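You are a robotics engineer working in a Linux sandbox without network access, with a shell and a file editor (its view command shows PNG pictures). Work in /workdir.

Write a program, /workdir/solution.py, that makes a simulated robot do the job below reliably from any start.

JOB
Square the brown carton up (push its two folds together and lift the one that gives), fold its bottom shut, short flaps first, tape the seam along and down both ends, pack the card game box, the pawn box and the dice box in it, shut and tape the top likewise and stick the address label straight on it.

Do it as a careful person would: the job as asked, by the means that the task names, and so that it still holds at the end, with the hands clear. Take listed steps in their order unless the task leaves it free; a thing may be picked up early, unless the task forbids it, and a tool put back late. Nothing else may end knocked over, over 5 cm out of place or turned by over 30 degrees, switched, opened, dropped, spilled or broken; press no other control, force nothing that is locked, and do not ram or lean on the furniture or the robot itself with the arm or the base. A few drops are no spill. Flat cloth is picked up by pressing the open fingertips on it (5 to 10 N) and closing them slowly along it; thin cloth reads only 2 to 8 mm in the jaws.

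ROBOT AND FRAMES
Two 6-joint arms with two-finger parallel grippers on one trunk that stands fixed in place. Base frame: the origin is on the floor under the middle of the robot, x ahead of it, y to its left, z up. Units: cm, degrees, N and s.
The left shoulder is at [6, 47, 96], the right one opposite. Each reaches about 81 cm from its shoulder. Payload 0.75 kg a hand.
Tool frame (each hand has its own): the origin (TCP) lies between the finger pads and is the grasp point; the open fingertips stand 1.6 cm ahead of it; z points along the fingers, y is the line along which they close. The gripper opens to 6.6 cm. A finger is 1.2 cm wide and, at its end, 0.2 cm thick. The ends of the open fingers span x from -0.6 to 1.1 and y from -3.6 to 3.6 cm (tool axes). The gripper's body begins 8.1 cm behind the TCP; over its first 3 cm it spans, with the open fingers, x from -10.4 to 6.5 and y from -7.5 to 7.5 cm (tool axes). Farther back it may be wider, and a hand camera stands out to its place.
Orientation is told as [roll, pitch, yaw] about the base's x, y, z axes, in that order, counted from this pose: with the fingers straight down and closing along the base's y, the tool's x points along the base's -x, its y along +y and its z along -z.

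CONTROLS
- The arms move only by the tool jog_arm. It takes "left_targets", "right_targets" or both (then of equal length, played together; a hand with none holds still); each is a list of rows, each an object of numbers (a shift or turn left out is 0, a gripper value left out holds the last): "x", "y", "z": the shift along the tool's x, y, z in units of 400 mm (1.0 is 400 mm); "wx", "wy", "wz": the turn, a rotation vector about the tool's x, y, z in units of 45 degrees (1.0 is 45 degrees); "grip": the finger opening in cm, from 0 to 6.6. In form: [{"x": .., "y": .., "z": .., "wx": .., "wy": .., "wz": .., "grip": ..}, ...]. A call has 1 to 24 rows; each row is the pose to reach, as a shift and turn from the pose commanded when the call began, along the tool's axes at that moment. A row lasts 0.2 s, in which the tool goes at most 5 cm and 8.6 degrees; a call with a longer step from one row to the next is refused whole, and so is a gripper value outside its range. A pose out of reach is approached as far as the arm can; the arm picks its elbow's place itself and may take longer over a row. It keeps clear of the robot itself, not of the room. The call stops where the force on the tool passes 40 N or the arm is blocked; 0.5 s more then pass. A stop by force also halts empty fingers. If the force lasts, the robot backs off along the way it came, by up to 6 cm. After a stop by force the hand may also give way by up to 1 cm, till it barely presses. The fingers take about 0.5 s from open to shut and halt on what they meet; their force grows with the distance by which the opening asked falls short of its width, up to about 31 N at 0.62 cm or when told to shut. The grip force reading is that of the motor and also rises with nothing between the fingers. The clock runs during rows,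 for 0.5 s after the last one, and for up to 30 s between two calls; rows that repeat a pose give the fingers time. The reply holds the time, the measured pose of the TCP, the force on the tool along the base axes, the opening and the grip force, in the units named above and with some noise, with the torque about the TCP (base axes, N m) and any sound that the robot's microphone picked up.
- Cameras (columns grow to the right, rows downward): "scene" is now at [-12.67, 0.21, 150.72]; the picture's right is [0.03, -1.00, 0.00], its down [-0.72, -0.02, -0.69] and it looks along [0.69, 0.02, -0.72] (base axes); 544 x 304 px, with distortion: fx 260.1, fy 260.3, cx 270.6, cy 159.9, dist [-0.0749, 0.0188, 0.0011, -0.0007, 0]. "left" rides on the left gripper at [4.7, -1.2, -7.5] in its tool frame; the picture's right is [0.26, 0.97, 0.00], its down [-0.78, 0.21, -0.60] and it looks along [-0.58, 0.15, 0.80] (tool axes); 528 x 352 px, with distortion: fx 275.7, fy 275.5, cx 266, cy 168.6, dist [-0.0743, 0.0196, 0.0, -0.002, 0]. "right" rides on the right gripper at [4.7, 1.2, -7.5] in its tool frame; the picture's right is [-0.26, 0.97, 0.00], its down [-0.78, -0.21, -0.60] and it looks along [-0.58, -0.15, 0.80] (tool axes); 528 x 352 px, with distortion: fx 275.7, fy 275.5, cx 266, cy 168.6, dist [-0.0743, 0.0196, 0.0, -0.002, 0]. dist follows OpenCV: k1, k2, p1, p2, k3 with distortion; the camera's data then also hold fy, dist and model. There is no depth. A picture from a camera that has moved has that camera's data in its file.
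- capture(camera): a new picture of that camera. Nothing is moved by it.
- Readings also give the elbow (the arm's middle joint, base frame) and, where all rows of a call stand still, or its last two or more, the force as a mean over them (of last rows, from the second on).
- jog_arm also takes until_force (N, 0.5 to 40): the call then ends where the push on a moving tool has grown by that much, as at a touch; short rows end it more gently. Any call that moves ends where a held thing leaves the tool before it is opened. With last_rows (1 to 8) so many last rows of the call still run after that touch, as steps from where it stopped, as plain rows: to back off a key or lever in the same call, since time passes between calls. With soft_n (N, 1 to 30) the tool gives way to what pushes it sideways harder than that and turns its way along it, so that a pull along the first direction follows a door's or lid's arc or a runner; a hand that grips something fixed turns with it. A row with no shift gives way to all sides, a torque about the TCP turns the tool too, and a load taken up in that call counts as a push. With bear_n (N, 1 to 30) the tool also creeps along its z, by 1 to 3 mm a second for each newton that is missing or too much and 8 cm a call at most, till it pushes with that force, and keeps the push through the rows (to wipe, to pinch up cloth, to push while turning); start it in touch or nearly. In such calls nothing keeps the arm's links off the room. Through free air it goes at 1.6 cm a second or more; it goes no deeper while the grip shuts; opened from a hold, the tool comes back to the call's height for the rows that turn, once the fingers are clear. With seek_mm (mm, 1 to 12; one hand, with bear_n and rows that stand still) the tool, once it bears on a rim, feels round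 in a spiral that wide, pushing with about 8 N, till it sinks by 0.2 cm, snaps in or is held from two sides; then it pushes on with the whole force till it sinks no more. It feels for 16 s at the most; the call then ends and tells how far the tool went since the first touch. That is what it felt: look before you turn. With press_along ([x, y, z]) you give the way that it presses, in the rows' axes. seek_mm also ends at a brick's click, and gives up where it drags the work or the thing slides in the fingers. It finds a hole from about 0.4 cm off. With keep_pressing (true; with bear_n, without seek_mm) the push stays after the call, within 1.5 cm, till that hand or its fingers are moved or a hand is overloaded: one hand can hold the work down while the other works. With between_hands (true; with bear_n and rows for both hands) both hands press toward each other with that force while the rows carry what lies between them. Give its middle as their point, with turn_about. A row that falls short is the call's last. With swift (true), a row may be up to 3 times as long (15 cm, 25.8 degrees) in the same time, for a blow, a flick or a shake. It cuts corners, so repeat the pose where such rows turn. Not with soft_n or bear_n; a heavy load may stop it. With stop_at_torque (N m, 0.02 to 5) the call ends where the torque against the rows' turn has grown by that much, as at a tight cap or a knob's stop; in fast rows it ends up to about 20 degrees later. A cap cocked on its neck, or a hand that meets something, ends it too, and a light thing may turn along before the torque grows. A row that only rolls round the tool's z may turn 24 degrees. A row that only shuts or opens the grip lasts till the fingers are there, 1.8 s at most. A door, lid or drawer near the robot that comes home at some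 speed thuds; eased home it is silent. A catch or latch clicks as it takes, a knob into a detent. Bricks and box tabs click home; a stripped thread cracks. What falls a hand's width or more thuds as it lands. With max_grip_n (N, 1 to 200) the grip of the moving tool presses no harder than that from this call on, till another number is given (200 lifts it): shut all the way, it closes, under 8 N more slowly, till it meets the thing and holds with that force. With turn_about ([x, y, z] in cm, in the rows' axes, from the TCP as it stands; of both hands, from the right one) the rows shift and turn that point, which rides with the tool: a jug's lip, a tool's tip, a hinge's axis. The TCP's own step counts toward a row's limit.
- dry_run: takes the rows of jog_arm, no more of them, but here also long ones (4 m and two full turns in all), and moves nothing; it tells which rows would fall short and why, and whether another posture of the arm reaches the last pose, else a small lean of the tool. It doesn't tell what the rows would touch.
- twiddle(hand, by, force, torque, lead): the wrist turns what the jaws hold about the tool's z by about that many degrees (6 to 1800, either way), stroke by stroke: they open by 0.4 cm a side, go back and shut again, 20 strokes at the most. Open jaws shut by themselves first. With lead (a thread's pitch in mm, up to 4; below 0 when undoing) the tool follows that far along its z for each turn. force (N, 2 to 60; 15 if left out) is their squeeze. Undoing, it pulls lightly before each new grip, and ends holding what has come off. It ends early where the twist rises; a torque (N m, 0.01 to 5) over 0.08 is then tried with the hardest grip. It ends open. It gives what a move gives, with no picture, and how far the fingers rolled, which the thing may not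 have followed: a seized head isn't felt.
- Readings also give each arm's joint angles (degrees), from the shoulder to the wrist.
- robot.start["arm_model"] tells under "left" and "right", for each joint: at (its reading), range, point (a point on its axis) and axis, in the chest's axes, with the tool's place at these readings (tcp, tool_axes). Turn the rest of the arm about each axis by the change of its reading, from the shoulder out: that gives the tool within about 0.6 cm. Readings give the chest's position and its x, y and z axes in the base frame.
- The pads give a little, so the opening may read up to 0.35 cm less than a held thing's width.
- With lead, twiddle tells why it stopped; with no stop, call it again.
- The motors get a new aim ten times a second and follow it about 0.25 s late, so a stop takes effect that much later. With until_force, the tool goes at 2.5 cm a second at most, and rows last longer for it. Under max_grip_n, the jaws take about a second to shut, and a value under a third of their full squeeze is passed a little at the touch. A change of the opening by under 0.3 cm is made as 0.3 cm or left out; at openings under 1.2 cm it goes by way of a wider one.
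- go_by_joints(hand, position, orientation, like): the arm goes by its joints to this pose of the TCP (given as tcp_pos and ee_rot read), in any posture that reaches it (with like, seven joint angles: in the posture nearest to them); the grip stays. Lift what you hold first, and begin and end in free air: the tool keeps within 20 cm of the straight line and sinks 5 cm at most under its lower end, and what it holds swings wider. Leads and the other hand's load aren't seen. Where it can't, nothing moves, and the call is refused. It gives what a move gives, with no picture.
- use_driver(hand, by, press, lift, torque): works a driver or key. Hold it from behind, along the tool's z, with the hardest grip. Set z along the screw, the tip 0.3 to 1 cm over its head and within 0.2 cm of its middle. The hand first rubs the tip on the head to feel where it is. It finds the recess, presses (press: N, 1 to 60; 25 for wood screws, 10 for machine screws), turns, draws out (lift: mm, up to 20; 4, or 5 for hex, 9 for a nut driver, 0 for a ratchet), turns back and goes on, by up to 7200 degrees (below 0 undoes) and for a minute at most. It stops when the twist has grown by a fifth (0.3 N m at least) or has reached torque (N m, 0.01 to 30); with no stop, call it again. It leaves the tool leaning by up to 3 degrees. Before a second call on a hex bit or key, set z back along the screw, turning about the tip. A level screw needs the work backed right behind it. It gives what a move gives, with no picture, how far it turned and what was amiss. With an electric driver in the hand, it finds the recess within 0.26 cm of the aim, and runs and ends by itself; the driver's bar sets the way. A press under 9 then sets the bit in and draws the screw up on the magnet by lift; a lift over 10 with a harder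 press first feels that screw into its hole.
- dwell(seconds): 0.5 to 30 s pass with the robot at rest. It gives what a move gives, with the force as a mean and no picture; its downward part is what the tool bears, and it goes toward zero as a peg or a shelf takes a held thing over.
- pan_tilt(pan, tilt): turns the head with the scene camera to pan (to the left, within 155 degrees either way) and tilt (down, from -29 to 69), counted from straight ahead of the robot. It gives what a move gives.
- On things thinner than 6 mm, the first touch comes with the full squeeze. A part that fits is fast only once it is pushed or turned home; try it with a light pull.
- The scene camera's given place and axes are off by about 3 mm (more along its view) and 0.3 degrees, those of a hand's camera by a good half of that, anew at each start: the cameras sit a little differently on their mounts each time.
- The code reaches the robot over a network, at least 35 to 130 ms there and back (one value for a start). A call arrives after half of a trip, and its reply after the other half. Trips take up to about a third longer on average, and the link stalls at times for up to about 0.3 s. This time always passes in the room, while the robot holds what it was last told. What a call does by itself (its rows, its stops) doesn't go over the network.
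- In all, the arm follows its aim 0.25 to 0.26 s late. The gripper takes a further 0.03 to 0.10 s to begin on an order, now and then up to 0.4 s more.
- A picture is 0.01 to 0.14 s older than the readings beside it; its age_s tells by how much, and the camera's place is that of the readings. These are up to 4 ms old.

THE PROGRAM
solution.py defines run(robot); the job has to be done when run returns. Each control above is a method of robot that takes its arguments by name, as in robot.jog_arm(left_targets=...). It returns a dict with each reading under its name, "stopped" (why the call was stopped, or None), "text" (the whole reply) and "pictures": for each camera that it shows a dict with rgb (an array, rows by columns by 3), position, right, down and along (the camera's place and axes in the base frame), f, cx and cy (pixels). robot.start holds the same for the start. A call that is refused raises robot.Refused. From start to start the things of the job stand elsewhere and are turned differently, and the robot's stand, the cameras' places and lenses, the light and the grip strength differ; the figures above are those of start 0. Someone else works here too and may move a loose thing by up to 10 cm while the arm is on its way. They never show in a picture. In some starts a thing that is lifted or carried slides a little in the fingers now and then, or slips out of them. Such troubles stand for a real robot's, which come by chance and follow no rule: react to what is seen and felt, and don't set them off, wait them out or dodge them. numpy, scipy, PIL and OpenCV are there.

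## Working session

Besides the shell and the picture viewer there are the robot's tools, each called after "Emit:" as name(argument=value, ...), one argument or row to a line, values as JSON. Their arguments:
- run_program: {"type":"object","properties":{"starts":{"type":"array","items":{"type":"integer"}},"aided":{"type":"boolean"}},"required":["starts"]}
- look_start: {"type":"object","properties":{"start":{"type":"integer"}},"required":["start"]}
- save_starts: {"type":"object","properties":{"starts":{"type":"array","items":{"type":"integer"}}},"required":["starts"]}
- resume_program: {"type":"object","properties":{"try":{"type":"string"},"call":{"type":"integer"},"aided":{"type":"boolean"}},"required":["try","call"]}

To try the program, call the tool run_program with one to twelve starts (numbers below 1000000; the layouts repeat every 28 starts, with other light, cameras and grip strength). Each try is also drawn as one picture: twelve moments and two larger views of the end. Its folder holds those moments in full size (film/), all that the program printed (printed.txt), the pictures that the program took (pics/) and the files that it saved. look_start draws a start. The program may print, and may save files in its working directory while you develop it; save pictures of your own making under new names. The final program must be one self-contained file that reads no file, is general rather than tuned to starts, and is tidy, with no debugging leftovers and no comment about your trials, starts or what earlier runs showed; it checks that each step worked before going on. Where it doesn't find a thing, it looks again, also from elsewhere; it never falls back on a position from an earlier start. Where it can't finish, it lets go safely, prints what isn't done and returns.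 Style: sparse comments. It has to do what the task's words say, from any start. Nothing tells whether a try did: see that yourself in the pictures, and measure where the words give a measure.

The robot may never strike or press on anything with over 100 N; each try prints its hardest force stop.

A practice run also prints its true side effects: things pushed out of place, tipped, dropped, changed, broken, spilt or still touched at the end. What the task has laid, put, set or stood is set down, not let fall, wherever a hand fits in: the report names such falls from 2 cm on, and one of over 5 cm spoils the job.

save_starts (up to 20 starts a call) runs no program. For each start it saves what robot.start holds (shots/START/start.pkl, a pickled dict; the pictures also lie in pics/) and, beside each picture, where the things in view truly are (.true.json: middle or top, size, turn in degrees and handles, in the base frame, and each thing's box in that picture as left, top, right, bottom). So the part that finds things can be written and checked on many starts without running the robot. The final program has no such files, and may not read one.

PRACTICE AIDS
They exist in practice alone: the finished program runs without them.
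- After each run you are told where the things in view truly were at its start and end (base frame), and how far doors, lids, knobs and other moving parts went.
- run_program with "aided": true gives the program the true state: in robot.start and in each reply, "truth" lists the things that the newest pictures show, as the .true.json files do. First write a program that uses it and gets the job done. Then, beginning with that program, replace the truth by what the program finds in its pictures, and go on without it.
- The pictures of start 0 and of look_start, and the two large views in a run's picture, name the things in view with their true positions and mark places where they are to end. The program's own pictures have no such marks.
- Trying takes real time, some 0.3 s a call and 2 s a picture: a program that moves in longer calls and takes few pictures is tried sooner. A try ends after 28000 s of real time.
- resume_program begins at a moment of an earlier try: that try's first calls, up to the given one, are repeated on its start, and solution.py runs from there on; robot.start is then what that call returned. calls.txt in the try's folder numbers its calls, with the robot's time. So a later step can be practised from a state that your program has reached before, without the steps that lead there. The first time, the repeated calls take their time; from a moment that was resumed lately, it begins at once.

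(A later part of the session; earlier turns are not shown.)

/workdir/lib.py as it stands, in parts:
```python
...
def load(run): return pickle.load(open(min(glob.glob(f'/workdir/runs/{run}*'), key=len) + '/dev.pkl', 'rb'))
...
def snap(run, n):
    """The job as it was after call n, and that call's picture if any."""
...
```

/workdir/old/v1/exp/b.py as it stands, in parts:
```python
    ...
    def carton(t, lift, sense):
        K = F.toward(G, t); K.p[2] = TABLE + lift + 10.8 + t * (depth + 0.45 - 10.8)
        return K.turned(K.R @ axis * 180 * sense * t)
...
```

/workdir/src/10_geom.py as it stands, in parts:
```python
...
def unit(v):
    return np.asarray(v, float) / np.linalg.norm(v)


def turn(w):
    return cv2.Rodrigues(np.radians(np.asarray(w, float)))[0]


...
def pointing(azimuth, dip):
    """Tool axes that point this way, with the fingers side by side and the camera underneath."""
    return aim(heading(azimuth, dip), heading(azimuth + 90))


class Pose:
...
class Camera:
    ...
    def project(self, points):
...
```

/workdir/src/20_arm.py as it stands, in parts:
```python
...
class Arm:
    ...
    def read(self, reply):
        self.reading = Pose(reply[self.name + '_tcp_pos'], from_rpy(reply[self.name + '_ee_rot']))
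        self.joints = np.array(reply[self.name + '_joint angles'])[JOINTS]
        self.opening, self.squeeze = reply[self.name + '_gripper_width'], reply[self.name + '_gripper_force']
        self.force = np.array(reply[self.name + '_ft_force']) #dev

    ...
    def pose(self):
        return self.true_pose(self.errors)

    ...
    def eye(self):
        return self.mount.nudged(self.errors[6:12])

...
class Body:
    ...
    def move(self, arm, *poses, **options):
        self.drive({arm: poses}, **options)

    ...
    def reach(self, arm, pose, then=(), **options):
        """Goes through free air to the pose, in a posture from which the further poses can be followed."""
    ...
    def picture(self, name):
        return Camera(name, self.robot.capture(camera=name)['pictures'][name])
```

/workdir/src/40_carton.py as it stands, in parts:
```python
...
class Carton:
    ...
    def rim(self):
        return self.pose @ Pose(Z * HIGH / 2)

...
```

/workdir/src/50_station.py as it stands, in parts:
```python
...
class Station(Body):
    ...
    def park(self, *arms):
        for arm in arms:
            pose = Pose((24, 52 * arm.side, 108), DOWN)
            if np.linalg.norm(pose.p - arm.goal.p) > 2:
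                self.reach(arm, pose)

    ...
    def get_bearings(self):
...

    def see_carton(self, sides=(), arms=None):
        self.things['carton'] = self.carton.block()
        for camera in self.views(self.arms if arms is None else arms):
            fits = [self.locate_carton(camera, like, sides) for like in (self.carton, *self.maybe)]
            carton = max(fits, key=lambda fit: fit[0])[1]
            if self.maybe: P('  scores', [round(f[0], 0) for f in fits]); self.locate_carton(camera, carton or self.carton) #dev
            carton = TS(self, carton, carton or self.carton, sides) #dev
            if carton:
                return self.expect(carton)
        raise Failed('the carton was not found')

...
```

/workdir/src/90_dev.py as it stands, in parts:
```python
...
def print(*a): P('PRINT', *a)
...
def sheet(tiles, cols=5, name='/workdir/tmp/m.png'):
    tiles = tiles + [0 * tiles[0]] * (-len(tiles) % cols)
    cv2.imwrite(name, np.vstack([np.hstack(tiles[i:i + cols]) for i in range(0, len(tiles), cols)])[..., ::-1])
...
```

Emit:
run_program(
  starts=[31,32,33,36,37,38,39,42],
  aided=true,
)

```text
start 31: the program ran to its end; ended at 958 s after 575 calls; force stops 0; side effects: none; picture: runs/080_start31/film.png
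truly, at the start (base frame, cm): brown carton middle [45.7, -15.3, 76.1], turned -76.0 degrees; card game box middle [31.8, 3.7, 77.0], turned -12.0 degrees; brown carton inside top [41.4, -16.4, 84.2], turned -76.0 degrees; pawn box middle [50.6, 2.4, 77.4], turned -6.0 degrees; dice box middle [35.9, 21.2, 76.9], turned 96.0 degrees; address label middle [56.4, 15.9, 83.4], turned -85.0 degrees; brown carton left bottom flap middle [36.5, -14.5, 76.7], turned to 0.0 degrees (shut 90.0, open 0.0); brown carton front bottom flap middle [36.9, -17.5, 76.1], turned to 0.0 degrees (shut 90.0, open 0.0); brown carton left wall middle [45.0, -12.3, 76.7], turned to 2.0 degrees (shut 90.0, open 0.0); label feeder middle [59.0, 16.1, 79.6], turned -85.0 degrees; brown carton back bottom flap middle [40.8, -33.0, 77.0], turned to 0.0 degrees (shut 90.0, open 0.0); packing board middle [50.4, -20.2, 75.4], turned -85.0 degrees; brown carton back wall middle [49.7, -30.7, 77.0], turned to 178.0 degrees (shut 90.0, open 0.0); brown carton left top flap middle [53.4, -10.2, 76.7], turned to 0.0 degrees (shut 90.0, open 0.0); brown carton front top flap middle [54.6, -13.0, 76.1], turned to 0.0 degrees (shut 90.0, open 0.0); brown carton back top flap middle [58.5, -28.5, 77.0], turned to 0.0 degrees (shut 90.0, open 0.0)
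truly, at the end (base frame, cm): brown carton middle [38.6, -19.9, 81.1], turned 148.0 degrees; address label middle [44.9, -10.0, 86.4], turned -122.0 degrees; blue tape gun middle [53.0, -51.9, 78.8], turned 15.0 degrees
truly, parts that move: brown carton left bottom flap turns from 90 (shut) to 0 (open) degrees: 0 at the start, 0 to 158.2 on the way, 89.7 at the end; brown carton front bottom flap turns from 90 (shut) to 0 (open) degrees: 0 at the start, 0 to 90.4 on the way, 90 at the end; brown carton left wall turns from 90 (shut) to 0 (open) degrees: 2 at the start, 2 to 135 on the way, 92.1 at the end; brown carton back bottom flap turns from 90 (shut) to 0 (open) degrees: 0 at the start, -2.3 to 90.4 on the way, 90 at the end; brown carton back wall turns from 90 (shut) to 0 (open) degrees: 178 at the start, 45 to 178 on the way, 87.9 at the end; brown carton left top flap turns from 90 (shut) to 0 (open) degrees: 0 at the start, 0 to 158.3 on the way, 96.2 at the end; brown carton front top flap turns from 90 (shut) to 0 (open) degrees: 0 at the start, -4.3 to 90.5 on the way, 90.4 at the end; brown carton back top flap turns from 90 (shut) to 0 (open) degrees: 0 at the start, -1 to 90.5 on the way, 90.4 at the end

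start 32: the program ran to its end; ended at 969 s after 592 calls; force stops 0; side effects: none; picture: runs/080_start32/film.png
truly, at the start (base frame, cm): brown carton middle [42.6, 0.4, 76.1], turned -86.0 degrees; card game box middle [26.3, 18.7, 77.0], turned 16.0 degrees; brown carton inside top [38.2, 0.1, 84.2], turned -86.0 degrees; pawn box middle [42.5, 17.9, 77.4], turned -83.0 degrees; dice box middle [30.6, 28.6, 76.9], turned 96.0 degrees; address label middle [51.8, 28.5, 83.4], turned -86.0 degrees; brown carton front bottom flap middle [33.5, -0.2, 76.1], turned to 0.0 degrees (shut 90.0, open 0.0); brown carton left bottom flap middle [33.7, 2.8, 76.7], turned to 0.0 degrees (shut 90.0, open 0.0); brown carton back bottom flap middle [34.5, -16.2, 77.0], turned to 0.0 degrees (shut 90.0, open 0.0); brown carton left wall middle [42.4, 3.4, 76.7], turned to 2.0 degrees (shut 90.0, open 0.0); packing board middle [45.1, -7.5, 75.4], turned -86.0 degrees; brown carton back wall middle [43.6, -15.6, 77.0], turned to 178.0 degrees (shut 90.0, open 0.0); brown carton left top flap middle [51.1, 3.9, 76.7], turned to 0.0 degrees (shut 90.0, open 0.0); brown carton front top flap middle [51.7, 1.0, 76.1], turned to 0.0 degrees (shut 90.0, open 0.0); brown carton back top flap middle [52.8, -15.0, 77.0], turned to 0.0 degrees (shut 90.0, open 0.0); label feeder middle [54.4, 28.7, 79.6], turned -86.0 degrees
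truly, at the end (base frame, cm): brown carton middle [37.4, -20.3, 81.1], turned 145.0 degrees; address label middle [44.5, -11.0, 86.4], turned -125.0 degrees; blue tape gun middle [47.3, -38.8, 78.8], turned 18.0 degrees; brown carton front top flap middle [39.7, -17.0, 86.2], turned to 90.2 degrees (shut 90.0, open 0.0)
truly, parts that move: brown carton front bottom flap turns from 90 (shut) to 0 (open) degrees: 0 at the start, 0 to 90.4 on the way, 90.1 at the end; brown carton left bottom flap turns from 90 (shut) to 0 (open) degrees: 0 at the start, 0 to 157.7 on the way, 89.8 at the end; brown carton back bottom flap turns from 90 (shut) to 0 (open) degrees: 0 at the start, -2.4 to 90.4 on the way, 90.1 at the end; brown carton left wall turns from 90 (shut) to 0 (open) degrees: 2 at the start, 2 to 135 on the way, 92.1 at the end; brown carton back wall turns from 90 (shut) to 0 (open) degrees: 178 at the start, 45 to 178 on the way, 87.9 at the end; brown carton left top flap turns from 90 (shut) to 0 (open) degrees: 0 at the start, 0 to 154.7 on the way, 93.8 at the end; brown carton front top flap turns from 90 (shut) to 0 (open) degrees: 0 at the start, -4.6 to 90.3 on the way, 90.2 at the end; brown carton back top flap turns from 90 (shut) to 0 (open) degrees: 0 at the start, -1.8 to 90.4 on the way, 90.4 at the end

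start 33: the program ran to its end; ended at 953 s after 573 calls; force stops 0; side effects: none; picture: runs/080_start33/film.png
truly, at the start (base frame, cm): brown carton middle [48.7, -11.5, 76.1], turned -91.0 degrees; card game box middle [31.7, 11.2, 77.0], turned -156.0 degrees; brown carton inside top [44.3, -11.5, 84.2], turned -91.0 degrees; pawn box middle [42.0, 9.6, 77.4], turned 151.0 degrees; dice box middle [29.0, 20.7, 76.9], turned -86.0 degrees; address label middle [52.6, 13.1, 83.4], turned -88.0 degrees; brown carton front bottom flap middle [39.6, -11.4, 76.1], turned to 0.0 degrees (shut 90.0, open 0.0); brown carton left bottom flap middle [40.0, -8.4, 76.7], turned to 0.0 degrees (shut 90.0, open 0.0); brown carton back bottom flap middle [39.4, -27.4, 77.0], turned to 0.0 degrees (shut 90.0, open 0.0); label feeder middle [55.2, 13.2, 79.6], turned -88.0 degrees; packing board middle [44.8, -22.7, 75.4], turned -88.0 degrees; brown carton left wall middle [48.8, -8.5, 76.7], turned to 2.0 degrees (shut 90.0, open 0.0); brown carton back wall middle [48.5, -27.5, 77.0], turned to 178.0 degrees (shut 90.0, open 0.0); brown carton left top flap middle [57.5, -8.6, 76.7], turned to 0.0 degrees (shut 90.0, open 0.0); brown carton front top flap middle [57.9, -11.7, 76.1], turned to 0.0 degrees (shut 90.0, open 0.0); brown carton back top flap middle [57.6, -27.6, 77.0], turned to 0.0 degrees (shut 90.0, open 0.0)
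truly, at the end (base frame, cm): brown carton middle [37.5, -19.7, 81.1], turned 144.0 degrees; address label middle [44.4, -10.5, 86.4], turned -125.0 degrees; blue tape gun middle [46.1, -54.4, 78.8], turned 13.0 degrees
truly, parts that move: brown carton front bottom flap turns from 90 (shut) to 0 (open) degrees: 0 at the start, -0.1 to 90.4 on the way, 90 at the end; brown carton left bottom flap turns from 90 (shut) to 0 (open) degrees: 0 at the start, 0 to 158.8 on the way, 89.7 at the end; brown carton back bottom flap turns from 90 (shut) to 0 (open) degrees: 0 at the start, -2.6 to 90.4 on the way, 90 at the end; brown carton left wall turns from 90 (shut) to 0 (open) degrees: 2 at the start, 2 to 135 on the way, 92 at the end; brown carton back wall turns from 90 (shut) to 0 (open) degrees: 178 at the start, 45 to 178 on the way, 88 at the end; brown carton left top flap turns from 90 (shut) to 0 (open) degrees: 0 at the start, 0 to 156.4 on the way, 94.9 at the end; brown carton front top flap turns from 90 (shut) to 0 (open) degrees: 0 at the start, -4.7 to 90.5 on the way, 90.3 at the end; brown carton back top flap turns from 90 (shut) to 0 (open) degrees: 0 at the start, -2.3 to 90.4 on the way, 90.4 at the end

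start 36: the program ran to its end; ended at 1018 s after 612 calls; force stops 0; side effects: none; picture: runs/080_start36/film.png
truly, at the start (base frame, cm): brown carton middle [47.1, -10.0, 76.1], turned -94.0 degrees; card game box middle [39.5, 8.6, 77.0], turned 160.0 degrees; brown carton inside top [42.7, -9.7, 84.2], turned -94.0 degrees; pawn box middle [45.2, 25.8, 77.4], turned 166.0 degrees; dice box middle [33.2, 22.2, 76.9], turned -98.0 degrees; address label middle [59.9, 16.7, 83.4], turned -94.0 degrees; brown carton front bottom flap middle [38.0, -9.4, 76.1], turned to 0.0 degrees (shut 90.0, open 0.0); brown carton left bottom flap middle [38.6, -6.4, 76.7], turned to 0.0 degrees (shut 90.0, open 0.0); brown carton back bottom flap middle [37.0, -25.4, 77.0], turned to 0.0 degrees (shut 90.0, open 0.0); brown carton left wall middle [47.3, -7.0, 76.7], turned to 2.0 degrees (shut 90.0, open 0.0); packing board middle [48.6, -18.1, 75.4], turned -94.0 degrees; brown carton back wall middle [46.1, -26.0, 77.0], turned to 178.0 degrees (shut 90.0, open 0.0); brown carton front top flap middle [56.2, -10.6, 76.1], turned to 0.0 degrees (shut 90.0, open 0.0); brown carton left top flap middle [56.0, -7.6, 76.7], turned to 0.0 degrees (shut 90.0, open 0.0); brown carton back top flap middle [55.2, -26.6, 77.0], turned to 0.0 degrees (shut 90.0, open 0.0); blue tape gun middle [45.9, -49.6, 78.8], turned 6.0 degrees
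truly, at the end (base frame, cm): brown carton middle [38.5, -20.4, 81.1], turned 146.0 degrees; address label middle [44.9, -11.0, 86.4], turned -124.0 degrees; blue tape gun middle [46.4, -49.6, 78.8], turned 8.0 degrees; brown carton front top flap middle [40.8, -17.0, 86.2], turned to 90.3 degrees (shut 90.0, open 0.0)
truly, parts that move: brown carton front bottom flap turns from 90 (shut) to 0 (open) degrees: 0 at the start, 0 to 90.4 on the way, 90.1 at the end; brown carton left bottom flap turns from 90 (shut) to 0 (open) degrees: 0 at the start, 0 to 156.3 on the way, 89.8 at the end; brown carton back bottom flap turns from 90 (shut) to 0 (open) degrees: 0 at the start, -2.5 to 90.4 on the way, 90.1 at the end; brown carton left wall turns from 90 (shut) to 0 (open) degrees: 2 at the start, 2 to 135 on the way, 92 at the end; brown carton back wall turns from 90 (shut) to 0 (open) degrees: 178 at the start, 45 to 178 on the way, 88 at the end; brown carton front top flap turns from 90 (shut) to 0 (open) degrees: 0 at the start, -4.4 to 90.4 on the way, 90.3 at the end; brown carton left top flap turns from 90 (shut) to 0 (open) degrees: 0 at the start, 0 to 156.4 on the way, 94.9 at the end; brown carton back top flap turns from 90 (shut) to 0 (open) degrees: 0 at the start, -1.3 to 90.4 on the way, 90.4 at the end

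start 37: the program ran to its end; ended at 941 s after 568 calls; force stops 0; side effects: none; picture: runs/080_start37/film.png
truly, at the start (base frame, cm): brown carton middle [45.6, -16.4, 76.1], turned -94.0 degrees; card game box middle [34.3, 7.2, 77.0], turned 110.0 degrees; brown carton inside top [41.2, -16.0, 84.2], turned -94.0 degrees; pawn box middle [45.5, 5.0, 77.4], turned 143.0 degrees; dice box middle [39.0, 15.5, 76.9], turned -76.0 degrees; address label middle [58.7, 10.2, 83.4], turned -94.0 degrees; brown carton front bottom flap middle [36.5, -15.7, 76.1], turned to 0.0 degrees (shut 90.0, open 0.0); brown carton left bottom flap middle [37.1, -12.7, 76.7], turned to 0.0 degrees (shut 90.0, open 0.0); brown carton back bottom flap middle [35.3, -31.6, 77.0], turned to 0.0 degrees (shut 90.0, open 0.0); brown carton left wall middle [45.9, -13.4, 76.7], turned to 2.0 degrees (shut 90.0, open 0.0); brown carton back wall middle [44.4, -32.3, 77.0], turned to 178.0 degrees (shut 90.0, open 0.0); packing board middle [47.0, -24.5, 75.4], turned -94.0 degrees; brown carton left top flap middle [54.6, -14.0, 76.7], turned to 0.0 degrees (shut 90.0, open 0.0); brown carton front top flap middle [54.7, -17.1, 76.1], turned to 0.0 degrees (shut 90.0, open 0.0); brown carton back top flap middle [53.5, -33.0, 77.0], turned to 0.0 degrees (shut 90.0, open 0.0); label feeder middle [61.3, 10.0, 79.6], turned -94.0 degrees
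truly, at the end (base frame, cm): brown carton middle [37.6, -19.4, 81.1], turned 148.0 degrees; address label middle [44.4, -9.8, 86.4], turned -122.0 degrees; blue tape gun middle [44.7, -56.1, 78.8], turned 5.0 degrees; brown carton front top flap middle [39.8, -15.9, 86.2], turned to 90.3 degrees (shut 90.0, open 0.0)
truly, parts that move: brown carton front bottom flap turns from 90 (shut) to 0 (open) degrees: 0 at the start, 0 to 90.4 on the way, 90 at the end; brown carton left bottom flap turns from 90 (shut) to 0 (open) degrees: 0 at the start, 0 to 157 on the way, 89.7 at the end; brown carton back bottom flap turns from 90 (shut) to 0 (open) degrees: 0 at the start, -2.7 to 90.4 on the way, 90 at the end; brown carton left wall turns from 90 (shut) to 0 (open) degrees: 2 at the start, 2 to 135 on the way, 92.1 at the end; brown carton back wall turns from 90 (shut) to 0 (open) degrees: 178 at the start, 45 to 178 on the way, 87.9 at the end; brown carton left top flap turns from 90 (shut) to 0 (open) degrees: 0 at the start, 0 to 155.7 on the way, 94.5 at the end; brown carton front top flap turns from 90 (shut) to 0 (open) degrees: 0 at the start, -4.4 to 90.5 on the way, 90.3 at the end; brown carton back top flap turns from 90 (shut) to 0 (open) degrees: 0 at the start, -1.5 to 90.4 on the way, 90.4 at the end

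start 38: the program ran to its end; ended at 970 s after 576 calls; force stops 0; side effects: none; picture: runs/080_start38/film.png
truly, at the start (base frame, cm): brown carton middle [46.4, -7.9, 76.1], turned -79.0 degrees; card game box middle [32.8, 7.2, 77.0], turned -76.0 degrees; brown carton inside top [42.0, -8.8, 84.2], turned -79.0 degrees; pawn box middle [47.2, 8.3, 77.4], turned -99.0 degrees; dice box middle [30.6, 15.5, 76.9], turned 88.0 degrees; address label middle [52.0, 21.1, 83.4], turned -79.0 degrees; brown carton left bottom flap middle [37.3, -6.7, 76.7], turned to 0.0 degrees (shut 90.0, open 0.0); brown carton front bottom flap middle [37.5, -9.7, 76.1], turned to 0.0 degrees (shut 90.0, open 0.0); brown carton back bottom flap middle [40.5, -25.4, 77.0], turned to 0.0 degrees (shut 90.0, open 0.0); brown carton left wall middle [45.9, -5.0, 76.7], turned to 2.0 degrees (shut 90.0, open 0.0); brown carton back wall middle [49.5, -23.6, 77.0], turned to 178.0 degrees (shut 90.0, open 0.0); packing board middle [49.9, -15.4, 75.4], turned -79.0 degrees; brown carton left top flap middle [54.4, -3.3, 76.7], turned to 0.0 degrees (shut 90.0, open 0.0); brown carton front top flap middle [55.4, -6.2, 76.1], turned to 0.0 degrees (shut 90.0, open 0.0); brown carton back top flap middle [58.4, -21.9, 77.0], turned to 0.0 degrees (shut 90.0, open 0.0); label feeder middle [54.5, 21.6, 79.6], turned -79.0 degrees
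truly, at the end (base frame, cm): brown carton middle [38.7, -19.4, 81.1], turned 147.0 degrees; address label middle [45.0, -9.4, 86.4], turned -122.0 degrees
truly, parts that move: brown carton left bottom flap turns from 90 (shut) to 0 (open) degrees: 0 at the start, 0 to 158.2 on the way, 89.8 at the end; brown carton front bottom flap turns from 90 (shut) to 0 (open) degrees: 0 at the start, 0 to 90.4 on the way, 90.1 at the end; brown carton back bottom flap turns from 90 (shut) to 0 (open) degrees: 0 at the start, -2.4 to 90.4 on the way, 90.1 at the end; brown carton left wall turns from 90 (shut) to 0 (open) degrees: 2 at the start, 2 to 135 on the way, 92.1 at the end; brown carton back wall turns from 90 (shut) to 0 (open) degrees: 178 at the start, 45 to 178 on the way, 87.9 at the end; brown carton left top flap turns from 90 (shut) to 0 (open) degrees: 0 at the start, 0 to 155.2 on the way, 94.2 at the end; brown carton front top flap turns from 90 (shut) to 0 (open) degrees: 0 at the start, -4.7 to 90.4 on the way, 90.3 at the end; brown carton back top flap turns from 90 (shut) to 0 (open) degrees: 0 at the start, -1.7 to 90.4 on the way, 90.4 at the end

start 39: the program ran to its end; ended at 957 s after 556 calls; force stops 0; side effects: none; picture: runs/080_start39/film.png
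truly, at the start (base frame, cm): brown carton middle [43.6, -15.0, 76.1], turned -96.0 degrees; card game box middle [35.1, 3.6, 77.0], turned -93.0 degrees; brown carton inside top [39.2, -14.5, 84.2], turned -96.0 degrees; pawn box middle [48.6, -0.7, 77.4], turned 92.0 degrees; dice box middle [33.7, 21.3, 76.9], turned -85.0 degrees; address label middle [57.6, 11.1, 83.4], turned -96.0 degrees; brown carton back bottom flap middle [32.7, -29.8, 77.0], turned to 0.0 degrees (shut 90.0, open 0.0); brown carton back wall middle [41.8, -30.9, 77.0], turned to 178.0 degrees (shut 90.0, open 0.0); packing board middle [44.7, -23.1, 75.4], turned -96.0 degrees; brown carton front bottom flap middle [34.5, -13.9, 76.1], turned to 0.0 degrees (shut 90.0, open 0.0); brown carton left bottom flap middle [35.3, -11.0, 76.7], turned to 0.0 degrees (shut 90.0, open 0.0); brown carton left wall middle [43.9, -12.0, 76.7], turned to 2.0 degrees (shut 90.0, open 0.0); brown carton back top flap middle [50.9, -31.9, 77.0], turned to 0.0 degrees (shut 90.0, open 0.0); brown carton front top flap middle [52.7, -16.0, 76.1], turned to 0.0 degrees (shut 90.0, open 0.0); brown carton left top flap middle [52.6, -13.0, 76.7], turned to 0.0 degrees (shut 90.0, open 0.0); label feeder middle [60.2, 10.8, 79.6], turned -96.0 degrees
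truly, at the end (base frame, cm): brown carton middle [38.0, -20.4, 81.1], turned 148.0 degrees; address label middle [44.3, -10.5, 86.4], turned -122.0 degrees; blue tape gun middle [42.4, -54.6, 78.8], turned 3.0 degrees; brown carton front top flap middle [40.1, -17.0, 86.2], turned to 90.3 degrees (shut 90.0, open 0.0)
truly, parts that move: brown carton back bottom flap turns from 90 (shut) to 0 (open) degrees: 0 at the start, -2.6 to 90.5 on the way, 90.1 at the end; brown carton back wall turns from 90 (shut) to 0 (open) degrees: 178 at the start, 45 to 178 on the way, 87.9 at the end; brown carton front bottom flap turns from 90 (shut) to 0 (open) degrees: 0 at the start, -0.9 to 90.5 on the way, 90.1 at the end; brown carton left bottom flap turns from 90 (shut) to 0 (open) degrees: 0 at the start, 0 to 159.6 on the way, 89.8 at the end; brown carton left wall turns from 90 (shut) to 0 (open) degrees: 2 at the start, 2 to 135 on the way, 92.1 at the end; brown carton back top flap turns from 90 (shut) to 0 (open) degrees: 0 at the start, -1.3 to 90.5 on the way, 90.4 at the end; brown carton front top flap turns from 90 (shut) to 0 (open) degrees: 0 at the start, -4.7 to 90.5 on the way, 90.3 at the end; brown carton left top flap turns from 90 (shut) to 0 (open) degrees: 0 at the start, 0 to 158 on the way, 95.9 at the end

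start 42: the program ran to its end; ended at 959 s after 555 calls; force stops 0; side effects: none; picture: runs/080_start42/film.png
truly, at the start (base frame, cm): card game box middle [38.0, 4.1, 77.0], turned -23.0 degrees; brown carton inside top [42.5, -14.4, 84.2], turned -97.0 degrees; pawn box middle [54.1, 0.4, 77.4], turned 136.0 degrees; dice box middle [32.2, 16.8, 76.9], turned 32.0 degrees; address label middle [58.3, 11.8, 83.4], turned -97.0 degrees; brown carton back bottom flap middle [35.9, -29.7, 77.0], turned to 0.0 degrees (shut 90.0, open 0.0); brown carton front bottom flap middle [37.8, -13.8, 76.1], turned to 0.0 degrees (shut 90.0, open 0.0); brown carton left bottom flap middle [38.6, -10.9, 76.7], turned to 0.0 degrees (shut 90.0, open 0.0); brown carton back wall middle [45.0, -30.8, 77.0], turned to 178.0 degrees (shut 90.0, open 0.0); packing board middle [45.1, -22.4, 75.4], turned -97.0 degrees; brown carton left wall middle [47.2, -11.9, 76.7], turned to 2.0 degrees (shut 90.0, open 0.0); label feeder middle [60.8, 11.5, 79.6], turned -97.0 degrees; brown carton back top flap middle [54.0, -31.9, 77.0], turned to 0.0 degrees (shut 90.0, open 0.0); brown carton front top flap middle [56.0, -16.0, 76.1], turned to 0.0 degrees (shut 90.0, open 0.0); brown carton left top flap middle [55.9, -13.0, 76.7], turned to 0.0 degrees (shut 90.0, open 0.0); blue tape gun middle [40.7, -53.7, 78.8], turned 3.0 degrees
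truly, at the end (base frame, cm): brown carton middle [38.3, -21.5, 81.1], turned 150.0 degrees; address label middle [44.2, -11.4, 86.4], turned -119.0 degrees; blue tape gun middle [41.3, -53.7, 78.8], turned 6.0 degrees; brown carton front top flap middle [40.4, -18.0, 86.2], turned to 90.3 degrees (shut 90.0, open 0.0)
truly, parts that move: brown carton back bottom flap turns from 90 (shut) to 0 (open) degrees: 0 at the start, -2.3 to 90.5 on the way, 90 at the end; brown carton front bottom flap turns from 90 (shut) to 0 (open) degrees: 0 at the start, -0.3 to 90.4 on the way, 90 at the end; brown carton left bottom flap turns from 90 (shut) to 0 (open) degrees: 0 at the start, 0 to 158.4 on the way, 89.8 at the end; brown carton back wall turns from 90 (shut) to 0 (open) degrees: 178 at the start, 45 to 178 on the way, 87.9 at the end; brown carton left wall turns from 90 (shut) to 0 (open) degrees: 2 at the start, 2 to 135 on the way, 92.1 at the end; brown carton back top flap turns from 90 (shut) to 0 (open) degrees: 0 at the start, -1.6 to 90.4 on the way, 90.3 at the end; brown carton front top flap turns from 90 (shut) to 0 (open) degrees: 0 at the start, -5.2 to 90.4 on the way, 90.3 at the end; brown carton left top flap turns from 90 (shut) to 0 (open) degrees: 0 at the start, 0 to 157.4 on the way, 91.8 at the end
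```

```bash
cd /workdir && ./lqq 080 | grep -v " near f5.4 y0.4 [^ ]* [^ ]* [^ ]*$\|^\[18\] see.*err\| gun (" | cut -c1-200
```

```text
runs/080_start31
[63] see [42.1 -13.6 89] yaw -57.6 th 94.0 [35 35 0 0] q0.85 err [-0.5 -0] 3.5 th+1 [-3 -1 -0 -0]
[76] crease 2.04 1.9
[227] see card game box q0.64 err [-0.3 -0.5] 0 
[259] pawn box relay right [37 3 75.9] 25.0 [0 -42 -0] [-0.67 0 2.09]
[264] PRINT the pawn box has moved; trying again
[264] at pack put_in relay pick confirm
[571] ALL DONE
lowest carton quality 0.7
runs/080_start32
[451] see tape gun q0.92 err [0.2 0.5] 2 (old)
[584] ALL DONE
lowest carton quality 0.75
runs/080_start33
[76] crease 1.95 1.7
[569] ALL DONE
lowest carton quality 0.72
runs/080_start36
[211] see [42.9 -16.5 81.2] yaw -112.5 th 92.4 [0 0 0 0] q0.88 err [-0.1 -0.1] 2.5 th+0 [0 0 -0 0]
[289] SOUND heard: thud
[289] at pack put_in relay reach travel jump
[298] inside 0
[300] inside 0
[310] see pawn box NONE q0.00
[310] PRINT the pawn box has moved; trying again
[310] at pack put_in relay pick confirm
[481] see tape gun q0.90 err [-0.5 -0.1] -1 
[496] far f5.6 y-0.3 (-18.2,0.1,2.7)S (12.5,-1.1,-4.4) (12.6,-0.9,-4.3)R (12.5,-1.0,-1.9) (12.5,-0.9,-1.4)R
[607] ALL DONE
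lowest carton quality 0.68
runs/080_start37
[57] see [41.4 -15.1 89] yaw -57.1 th 95.4 [0 0 0 0] q0.95 err [-0.4 -0.1] 3.3 th+2 [-1 0 -1 -0]
[63] see [41.3 -14.8 89] yaw -56.7 th 92.0 [35 35 0 0] q0.86 err [-0.5 -0.1] 2.7 th+3 [1 -6 -1 -0]
[76] crease 2.08 1.9
[263] pawn box relay right [37 3 75.9] 25.0 [0 -30 -0] [-0.5 0 2.29]
[430] see tape gun q0.92 err [0.1 0.7] 2 
[433] see tape gun q0.90 err [-0.1 0.8] 2 
[560] ALL DONE
lowest carton quality 0.72
runs/080_start38
[63] see [42.1 -13.6 89] yaw -57.0 th 95.2 [35 35 0 0] q0.84 err [-0.5 -0] 2.9 th+4 [-2 -4 -1 -0]
[76] crease 2.05 1.7
[122] see tape gun q0.89 err [0.1 0.6] 1 
[127] see tape gun q0.85 err [0.1 0.7] 2 
[173] near f5.4 y-0.5 (-12.5,-0.0,-1.4)R (-12.4,-0.0,-1.7)R (-12.3,0.3,-4.9) (-12.3,0.4,-5.7) (-12.4,-0.6,-3.6)R (-12.2,-0.6,-3.5) (-12.2,-0.7,-6.2)R
[443] see tape gun q0.84 err [0.1 0.6] 1 
[482] near f5.4 y0.4 (-9.9,0.1,2.4)R (-12.5,0.4,-1.4)R (-12.4,0.5,-1.7) (-12.4,0.4,-4.6)R
[569] ALL DONE
lowest carton quality 0.69
runs/080_start39
[57] see [40.3 -16.9 89] yaw -58.7 th 102.7 [0 0 0 0] q0.95 err [-0.9 0.1] 2.1 th+2 [0 0 -1 0]
[63] see [40 -16.8 89] yaw -56.6 th 95.5 [35 35 0 0] q0.80 err [-0.8 -0.1] 3.0 th+3 [-2 -3 1 1]
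[82] see [40.3 -16.9 89] yaw -56.3 th 92.4 [94 60 0 0] q0.91 err [-0.5 -0.3] 2.8 th+0 [-3 -8 1 1]
[119] see tape gun q0.92 err [-0.1 -0.7] -2 
[122] see tape gun q0.90 err [-0.2 -0.5] -1 
[256] pawn box relay right [34 3 75.9] 25.0 [0 -30 -0] [-0.5 0 2.29]
[299] inside 938
[481] see tape gun q0.93 err [0.2 -0.5] -1 
[551] ALL DONE
lowest carton quality 0.75
runs/080_start42
[124] see tape gun q0.88 err [0.2 0.7] 2 
[257] pawn box relay right [34 3 75.9] 25.0 [0 -30 -0] [-0.5 0 2.29]
[376] crease 2.01 1.3
[424] see tape gun q0.88 err [-0.5 0] 0 
[550] ALL DONE
lowest carton quality 0.77
```

```bash
cd /workdir; cat zoom | head -20; python3 - <<'E'
from lib import *
for run,a,b,name in (('080_start31',259,266,'pawn box'),('080_start36',284,312,'pawn box')):
    d=load(run); last=None
    for e in d['log']:
        t=e['truth'].get(name); t=t and (t['centre'],t['yaw'],t['tilt'])
        if a<=e['n']<=b and t!=last: print(run[-2:],e['n'],e['fn'][-4:-2],t); last=t
d=load('080_start38')
for e in d['log']:
    if 156<=e['n']<=178: print(e['n'],e['fn'][-5:-3],e.get('heard'),end='; ')
E
./lg 080_start31 | grep "^\[26[0-4]"
```

```text
#!/usr/bin/env python3
# zoom run:call ... : crops of scene pictures round the carton -> tmp/m.png
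from lib import *
tiles = []
for a in sys.argv[1:]:
    run, n = a.split(':'); j, cam = snap(run, int(n)); c = cam.project(j.carton.rim.p); k = 3.2; size = 380
    im = cv2.warpAffine(cam.image, np.c_[np.eye(2) * k, size / 2 - k * c], (size, size), flags=cv2.INTER_CUBIC)
    im = (255 * (im.clip(0, 255) / 255) ** 0.7).astype(np.uint8); cv2.putText(im, a, (3, 14), 0, 0.5, (255, 255, 0), 1); tiles.append(im)
sheet(tiles, min(4, len(tiles)))
31 259 ['pack', 'put_in'] ([50.6, 2.4, 77.4], -6.0, 0)
36 284 ['pick', 'settle'] ([45.2, 25.8, 77.4], 166.0, 0)
36 287 ['relay', 'pick'] ([45.0, 25.8, 77.4], 166.0, 0)
36 288 ['pick', 'move'] ([45.2, 25.7, 85.7], 165.0, 0)
36 289 ['relay', 'reach'] ([43.5, 17.4, 77.4], -131.0, 0)
36 307 ['pick', 'move'] ([38.6, 10.4, 77.4], -132.0, 0)
36 308 ['pick', 'settle'] ([38.5, 10.3, 77.4], -131.0, 0)
156 ['press', 'go'] rip; 157 ['press', 'go'] rip; 158 ['hover', 'go'] None; 159 ['lay_tape', 'go'] None; 160 ['hover', 'go'] None; 161 ['hover', 'go'] None; 162 ['run', 'land'] None; 163 ['press', 'go'] rip; 164 ['press', 'go'] rip; 165 ['press', 'go'] None; 166 ['press', 'go'] None; 167 ['hover', 'go'] None; 168 ['hover', 'go'] None; 169 ['hover', 'go'] None; 170 ['stick', 'land'] None; 171 ['press', 'go'] rip; 172 ['press', 'go'] None; 173 ['press', 'go'] rip; 174 ['hover', 'go'] None; 175 ['lay_tape', 'go'] None; 176 ['lay_tape', 'go'] None; 177 ['lay_tape', 'go'] snap; 178 ['tape', 'leave'] None; [264] see pawn box q0.98 err [0.1 0.1] 0 
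[264] PRINT the pawn box has moved; trying again
[264] at pack put_in relay pick confirm
```

```bash
cd /workdir && cat > tapes <<'E'
#!/usr/bin/env python3
# tapes run... : scene crops after each taping -> tmp/m.png
from lib import *
tiles = []
for run in sys.argv[1:]:
    d = load(run)
    for n in [e['n'] for e in d['log'] if e['call'] == 'capture' and e['fn'][-4:-2] == ['seal', 'see_carton']]:
        j, cam = snap(run, n); c = cam.project(j.carton.rim.p - 4 * Z); k = 2.3; size = 280
        im = cv2.warpAffine(cam.image, np.c_[np.eye(2) * k, size / 2 - k * c], (size, size), flags=cv2.INTER_CUBIC)
        im = (255 * (im.clip(0, 255) / 255) ** 0.7).astype(np.uint8); cv2.putText(im, f'{run}:{n}', (3, 14), 0, 0.5, (255, 255, 0), 1); tiles.append(im)
    load.cache_clear()
sheet(tiles, min(6, len(tiles)))
E
chmod +x tapes; ./tapes 080_start{31,32,33,36,37,38,39,42}
```

```text
(no output)
```

View /workdir/tmp/m.png

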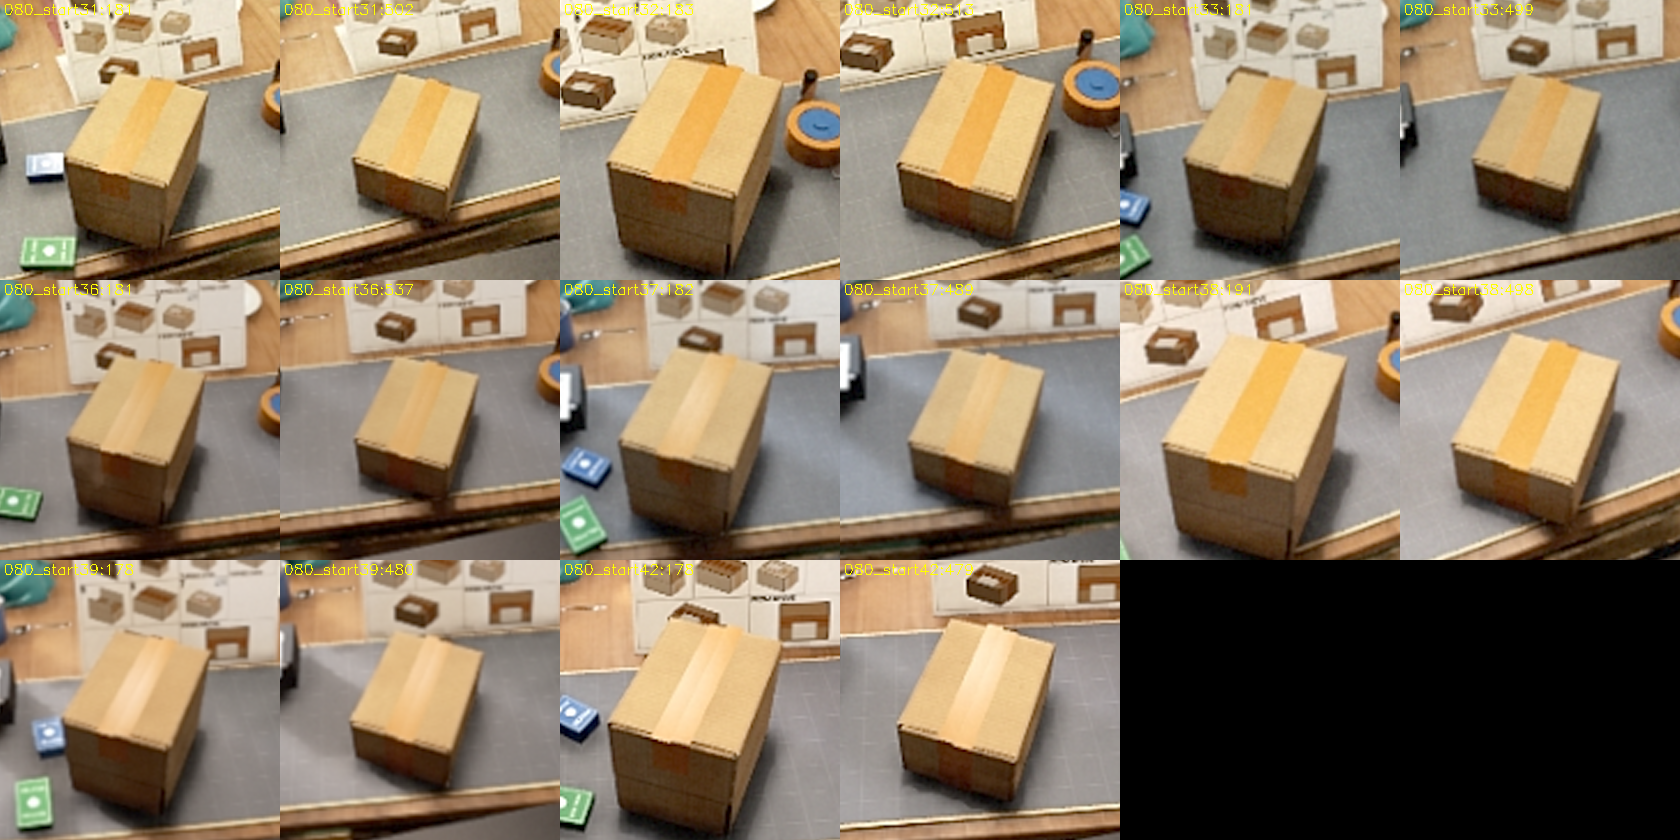

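```bash
cd /workdir && ls tmp | grep -i "leaf" ; ls *.png 2>/dev/null | head; ls runs | head -12; ls runs/001*/pics runs/002*/pics 2>/dev/null | head -40
```

```text
002_start1
003_start0
004_start0
005_start0
005_start4
006_start0
007_start0
008_start0
009_start0
010_start0
011_start0
012_start0
runs/002_start1/pics:
000_scene.png
```

```bash
cd /workdir && ls tmp/*.png | head -30; ls runs/003_start0 runs/003_start0/pics runs/004_start0/pics | head -50; df -h . | tail -1
```

```text
tmp/a.png
tmp/b.png
tmp/l0.png
tmp/l1.png
tmp/l2.png
tmp/l3.png
tmp/m.png
tmp/r0.png
tmp/r1.png
tmp/r2.png
tmp/r3.png
tmp/s0.png
tmp/s1.png
tmp/s2.png
tmp/s3.png
runs/003_start0:
calls.txt
film.png
printed.txt
solution.py
/dev/vda        252G  6.7G   75G   9% /ls: cannot access 'runs/003_start0/pics': No such file or directory
ls: cannot access 'runs/004_start0/pics': No such file or directory
```

```bash
cd /workdir && cat > tmp/t.py <<'E'
from lib import *
import glob
best=[]
for run in ['003_start0','004_start0','005_start0','006_start0','007_start0','080_start32','080_start42']:
    try: d=load(run)
    except Exception as e: continue
    if 'pics' not in d: continue
    L=None
    for e in d['log']:
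        L=e.get('truth',{}).get('carton leaflet',L)
    if not L: continue
    for n,(c,p) in d['pics'].items():
        cam=Camera(c,p); v=np.array(L['centre'])-cam.pose.p
        if unit(v)@cam.pose.R[:,2]>0.8: best.append((np.linalg.norm(v),run,n,c,L))
best.sort(key=lambda b:b[0]); print([(round(b[0]),)+b[1:4] for b in best[:8]]); print(best[0][4])
E
python3 -c "exec(open('tmp/t.py').read())"
```

```text
[(43, '080_start32', 541, 'left'), (48, '080_start42', 14, 'right'), (51, '080_start42', 507, 'left'), (108, '080_start32', 6, 'scene'), (108, '080_start32', 19, 'scene'), (108, '080_start32', 22, 'scene'), (108, '080_start32', 27, 'scene'), (108, '080_start32', 29, 'scene')]
{'name': 'carton leaflet', 'centre': [74.9, -10.6, 88.3], 'size': [42.0, 19.3, 26.5], 'yaw': -86.0, 'tilt': 0, 'foot_top_z': [75.0, 101.5]}
```

```bash
cd /workdir && cat > exp/x.py <<'E'
def experiment(j):
    j.get_bearings()
    j.park(j.left)
    j.reach(j.right, j.board @ Pose((8, -7, 23), pointing(0, 10) @ turn(180 * Z)), grip=6.6)
    j.picture('right')
    j.move(j.right, j.board @ Pose((17, -1, 22), pointing(0, 0) @ turn(180 * Z)))
    j.picture('right')
    j.move(j.right, j.board @ Pose((17, -18, 22), pointing(0, 0) @ turn(180 * Z)))
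    j.picture('right')
E
./mk exp/x.py
```

```text
(no output)
```

Emit:
run_program(
  starts=[32],
  aided=true,
)

```text
start 32: the program ran to its end; ended at 31 s after 23 calls; force stops 0; side effects: none; picture: runs/081_start32/film.png
truly, at the start (base frame, cm): brown carton middle [42.6, 0.4, 76.1], turned -86.0 degrees; card game box middle [26.3, 18.7, 77.0], turned 16.0 degrees; brown carton inside top [38.2, 0.1, 84.2], turned -86.0 degrees; pawn box middle [42.5, 17.9, 77.4], turned -83.0 degrees; dice box middle [30.6, 28.6, 76.9], turned 96.0 degrees; address label middle [51.8, 28.5, 83.4], turned -86.0 degrees; brown carton front bottom flap middle [33.5, -0.2, 76.1], turned to 0.0 degrees (shut 90.0, open 0.0); brown carton left bottom flap middle [33.7, 2.8, 76.7], turned to 0.0 degrees (shut 90.0, open 0.0); brown carton back bottom flap middle [34.5, -16.2, 77.0], turned to 0.0 degrees (shut 90.0, open 0.0); brown carton left wall middle [42.4, 3.4, 76.7], turned to 2.0 degrees (shut 90.0, open 0.0); packing board middle [45.1, -7.5, 75.4], turned -86.0 degrees; brown carton back wall middle [43.6, -15.6, 77.0], turned to 178.0 degrees (shut 90.0, open 0.0); brown carton left top flap middle [51.1, 3.9, 76.7], turned to 0.0 degrees (shut 90.0, open 0.0); brown carton front top flap middle [51.7, 1.0, 76.1], turned to 0.0 degrees (shut 90.0, open 0.0); brown carton back top flap middle [52.8, -15.0, 77.0], turned to 0.0 degrees (shut 90.0, open 0.0); label feeder middle [54.4, 28.7, 79.6], turned -86.0 degrees
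truly, at the end (base frame, cm): brown carton middle [42.6, 0.4, 76.1], turned -86.0 degrees; card game box middle [26.3, 18.7, 77.0], turned 16.0 degrees; brown carton inside top [38.2, 0.1, 84.2], turned -86.0 degrees; pawn box middle [42.5, 17.9, 77.4], turned -83.0 degrees; dice box middle [30.6, 28.6, 76.9], turned 96.0 degrees; address label middle [51.8, 28.5, 83.4], turned -86.0 degrees; carton leaflet middle [74.9, -10.6, 88.3], turned -86.0 degrees; brown carton back top flap middle [52.8, -15.0, 77.0], turned to 0.0 degrees (shut 90.0, open 0.0); blue tape gun middle [46.6, -39.1, 78.8], turned 14.0 degrees; brown carton back wall middle [43.6, -15.6, 77.0], turned to 178.0 degrees (shut 90.0, open 0.0); packing board middle [45.1, -7.5, 75.4], turned -86.0 degrees; brown carton front top flap middle [51.7, 1.0, 76.1], turned to 0.0 degrees (shut 90.0, open 0.0); brown carton back bottom flap middle [34.5, -16.2, 77.0], turned to 0.0 degrees (shut 90.0, open 0.0); brown carton left top flap middle [51.1, 3.9, 76.7], turned to 0.0 degrees (shut 90.0, open 0.0); brown carton left wall middle [42.4, 3.4, 76.7], turned to 2.0 degrees (shut 90.0, open 0.0); plate middle [98.5, -34.1, 76.1], turned 65.0 degrees
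truly, parts that move: brown carton front bottom flap turns from 90 (shut) to 0 (open) degrees: 0 at the start, 0 to 0 on the way, 0 at the end; brown carton left bottom flap turns from 90 (shut) to 0 (open) degrees: 0 at the start, 0 to 0 on the way, 0 at the end; brown carton back bottom flap turns from 90 (shut) to 0 (open) degrees: 0 at the start, 0 to 0 on the way, 0 at the end; brown carton left wall turns from 90 (shut) to 0 (open) degrees: 2 at the start, 2 to 2 on the way, 2 at the end; brown carton back wall turns from 90 (shut) to 0 (open) degrees: 178 at the start, 178 to 178 on the way, 178 at the end; brown carton left top flap turns from 90 (shut) to 0 (open) degrees: 0 at the start, 0 to 0 on the way, 0 at the end; brown carton front top flap turns from 90 (shut) to 0 (open) degrees: 0 at the start, 0 to 0 on the way, 0 at the end; brown carton back top flap turns from 90 (shut) to 0 (open) degrees: 0 at the start, 0 to 0 on the way, 0 at the end
```

```bash
cd /workdir && python3 -c "
from lib import *
print(*sorted(load('081_start32')['pics'])[-3:])" > tmp/n.txt; ./pic 3 1.1 081_start32:$(cat tmp/n.txt)
```

```text
(no output)
```

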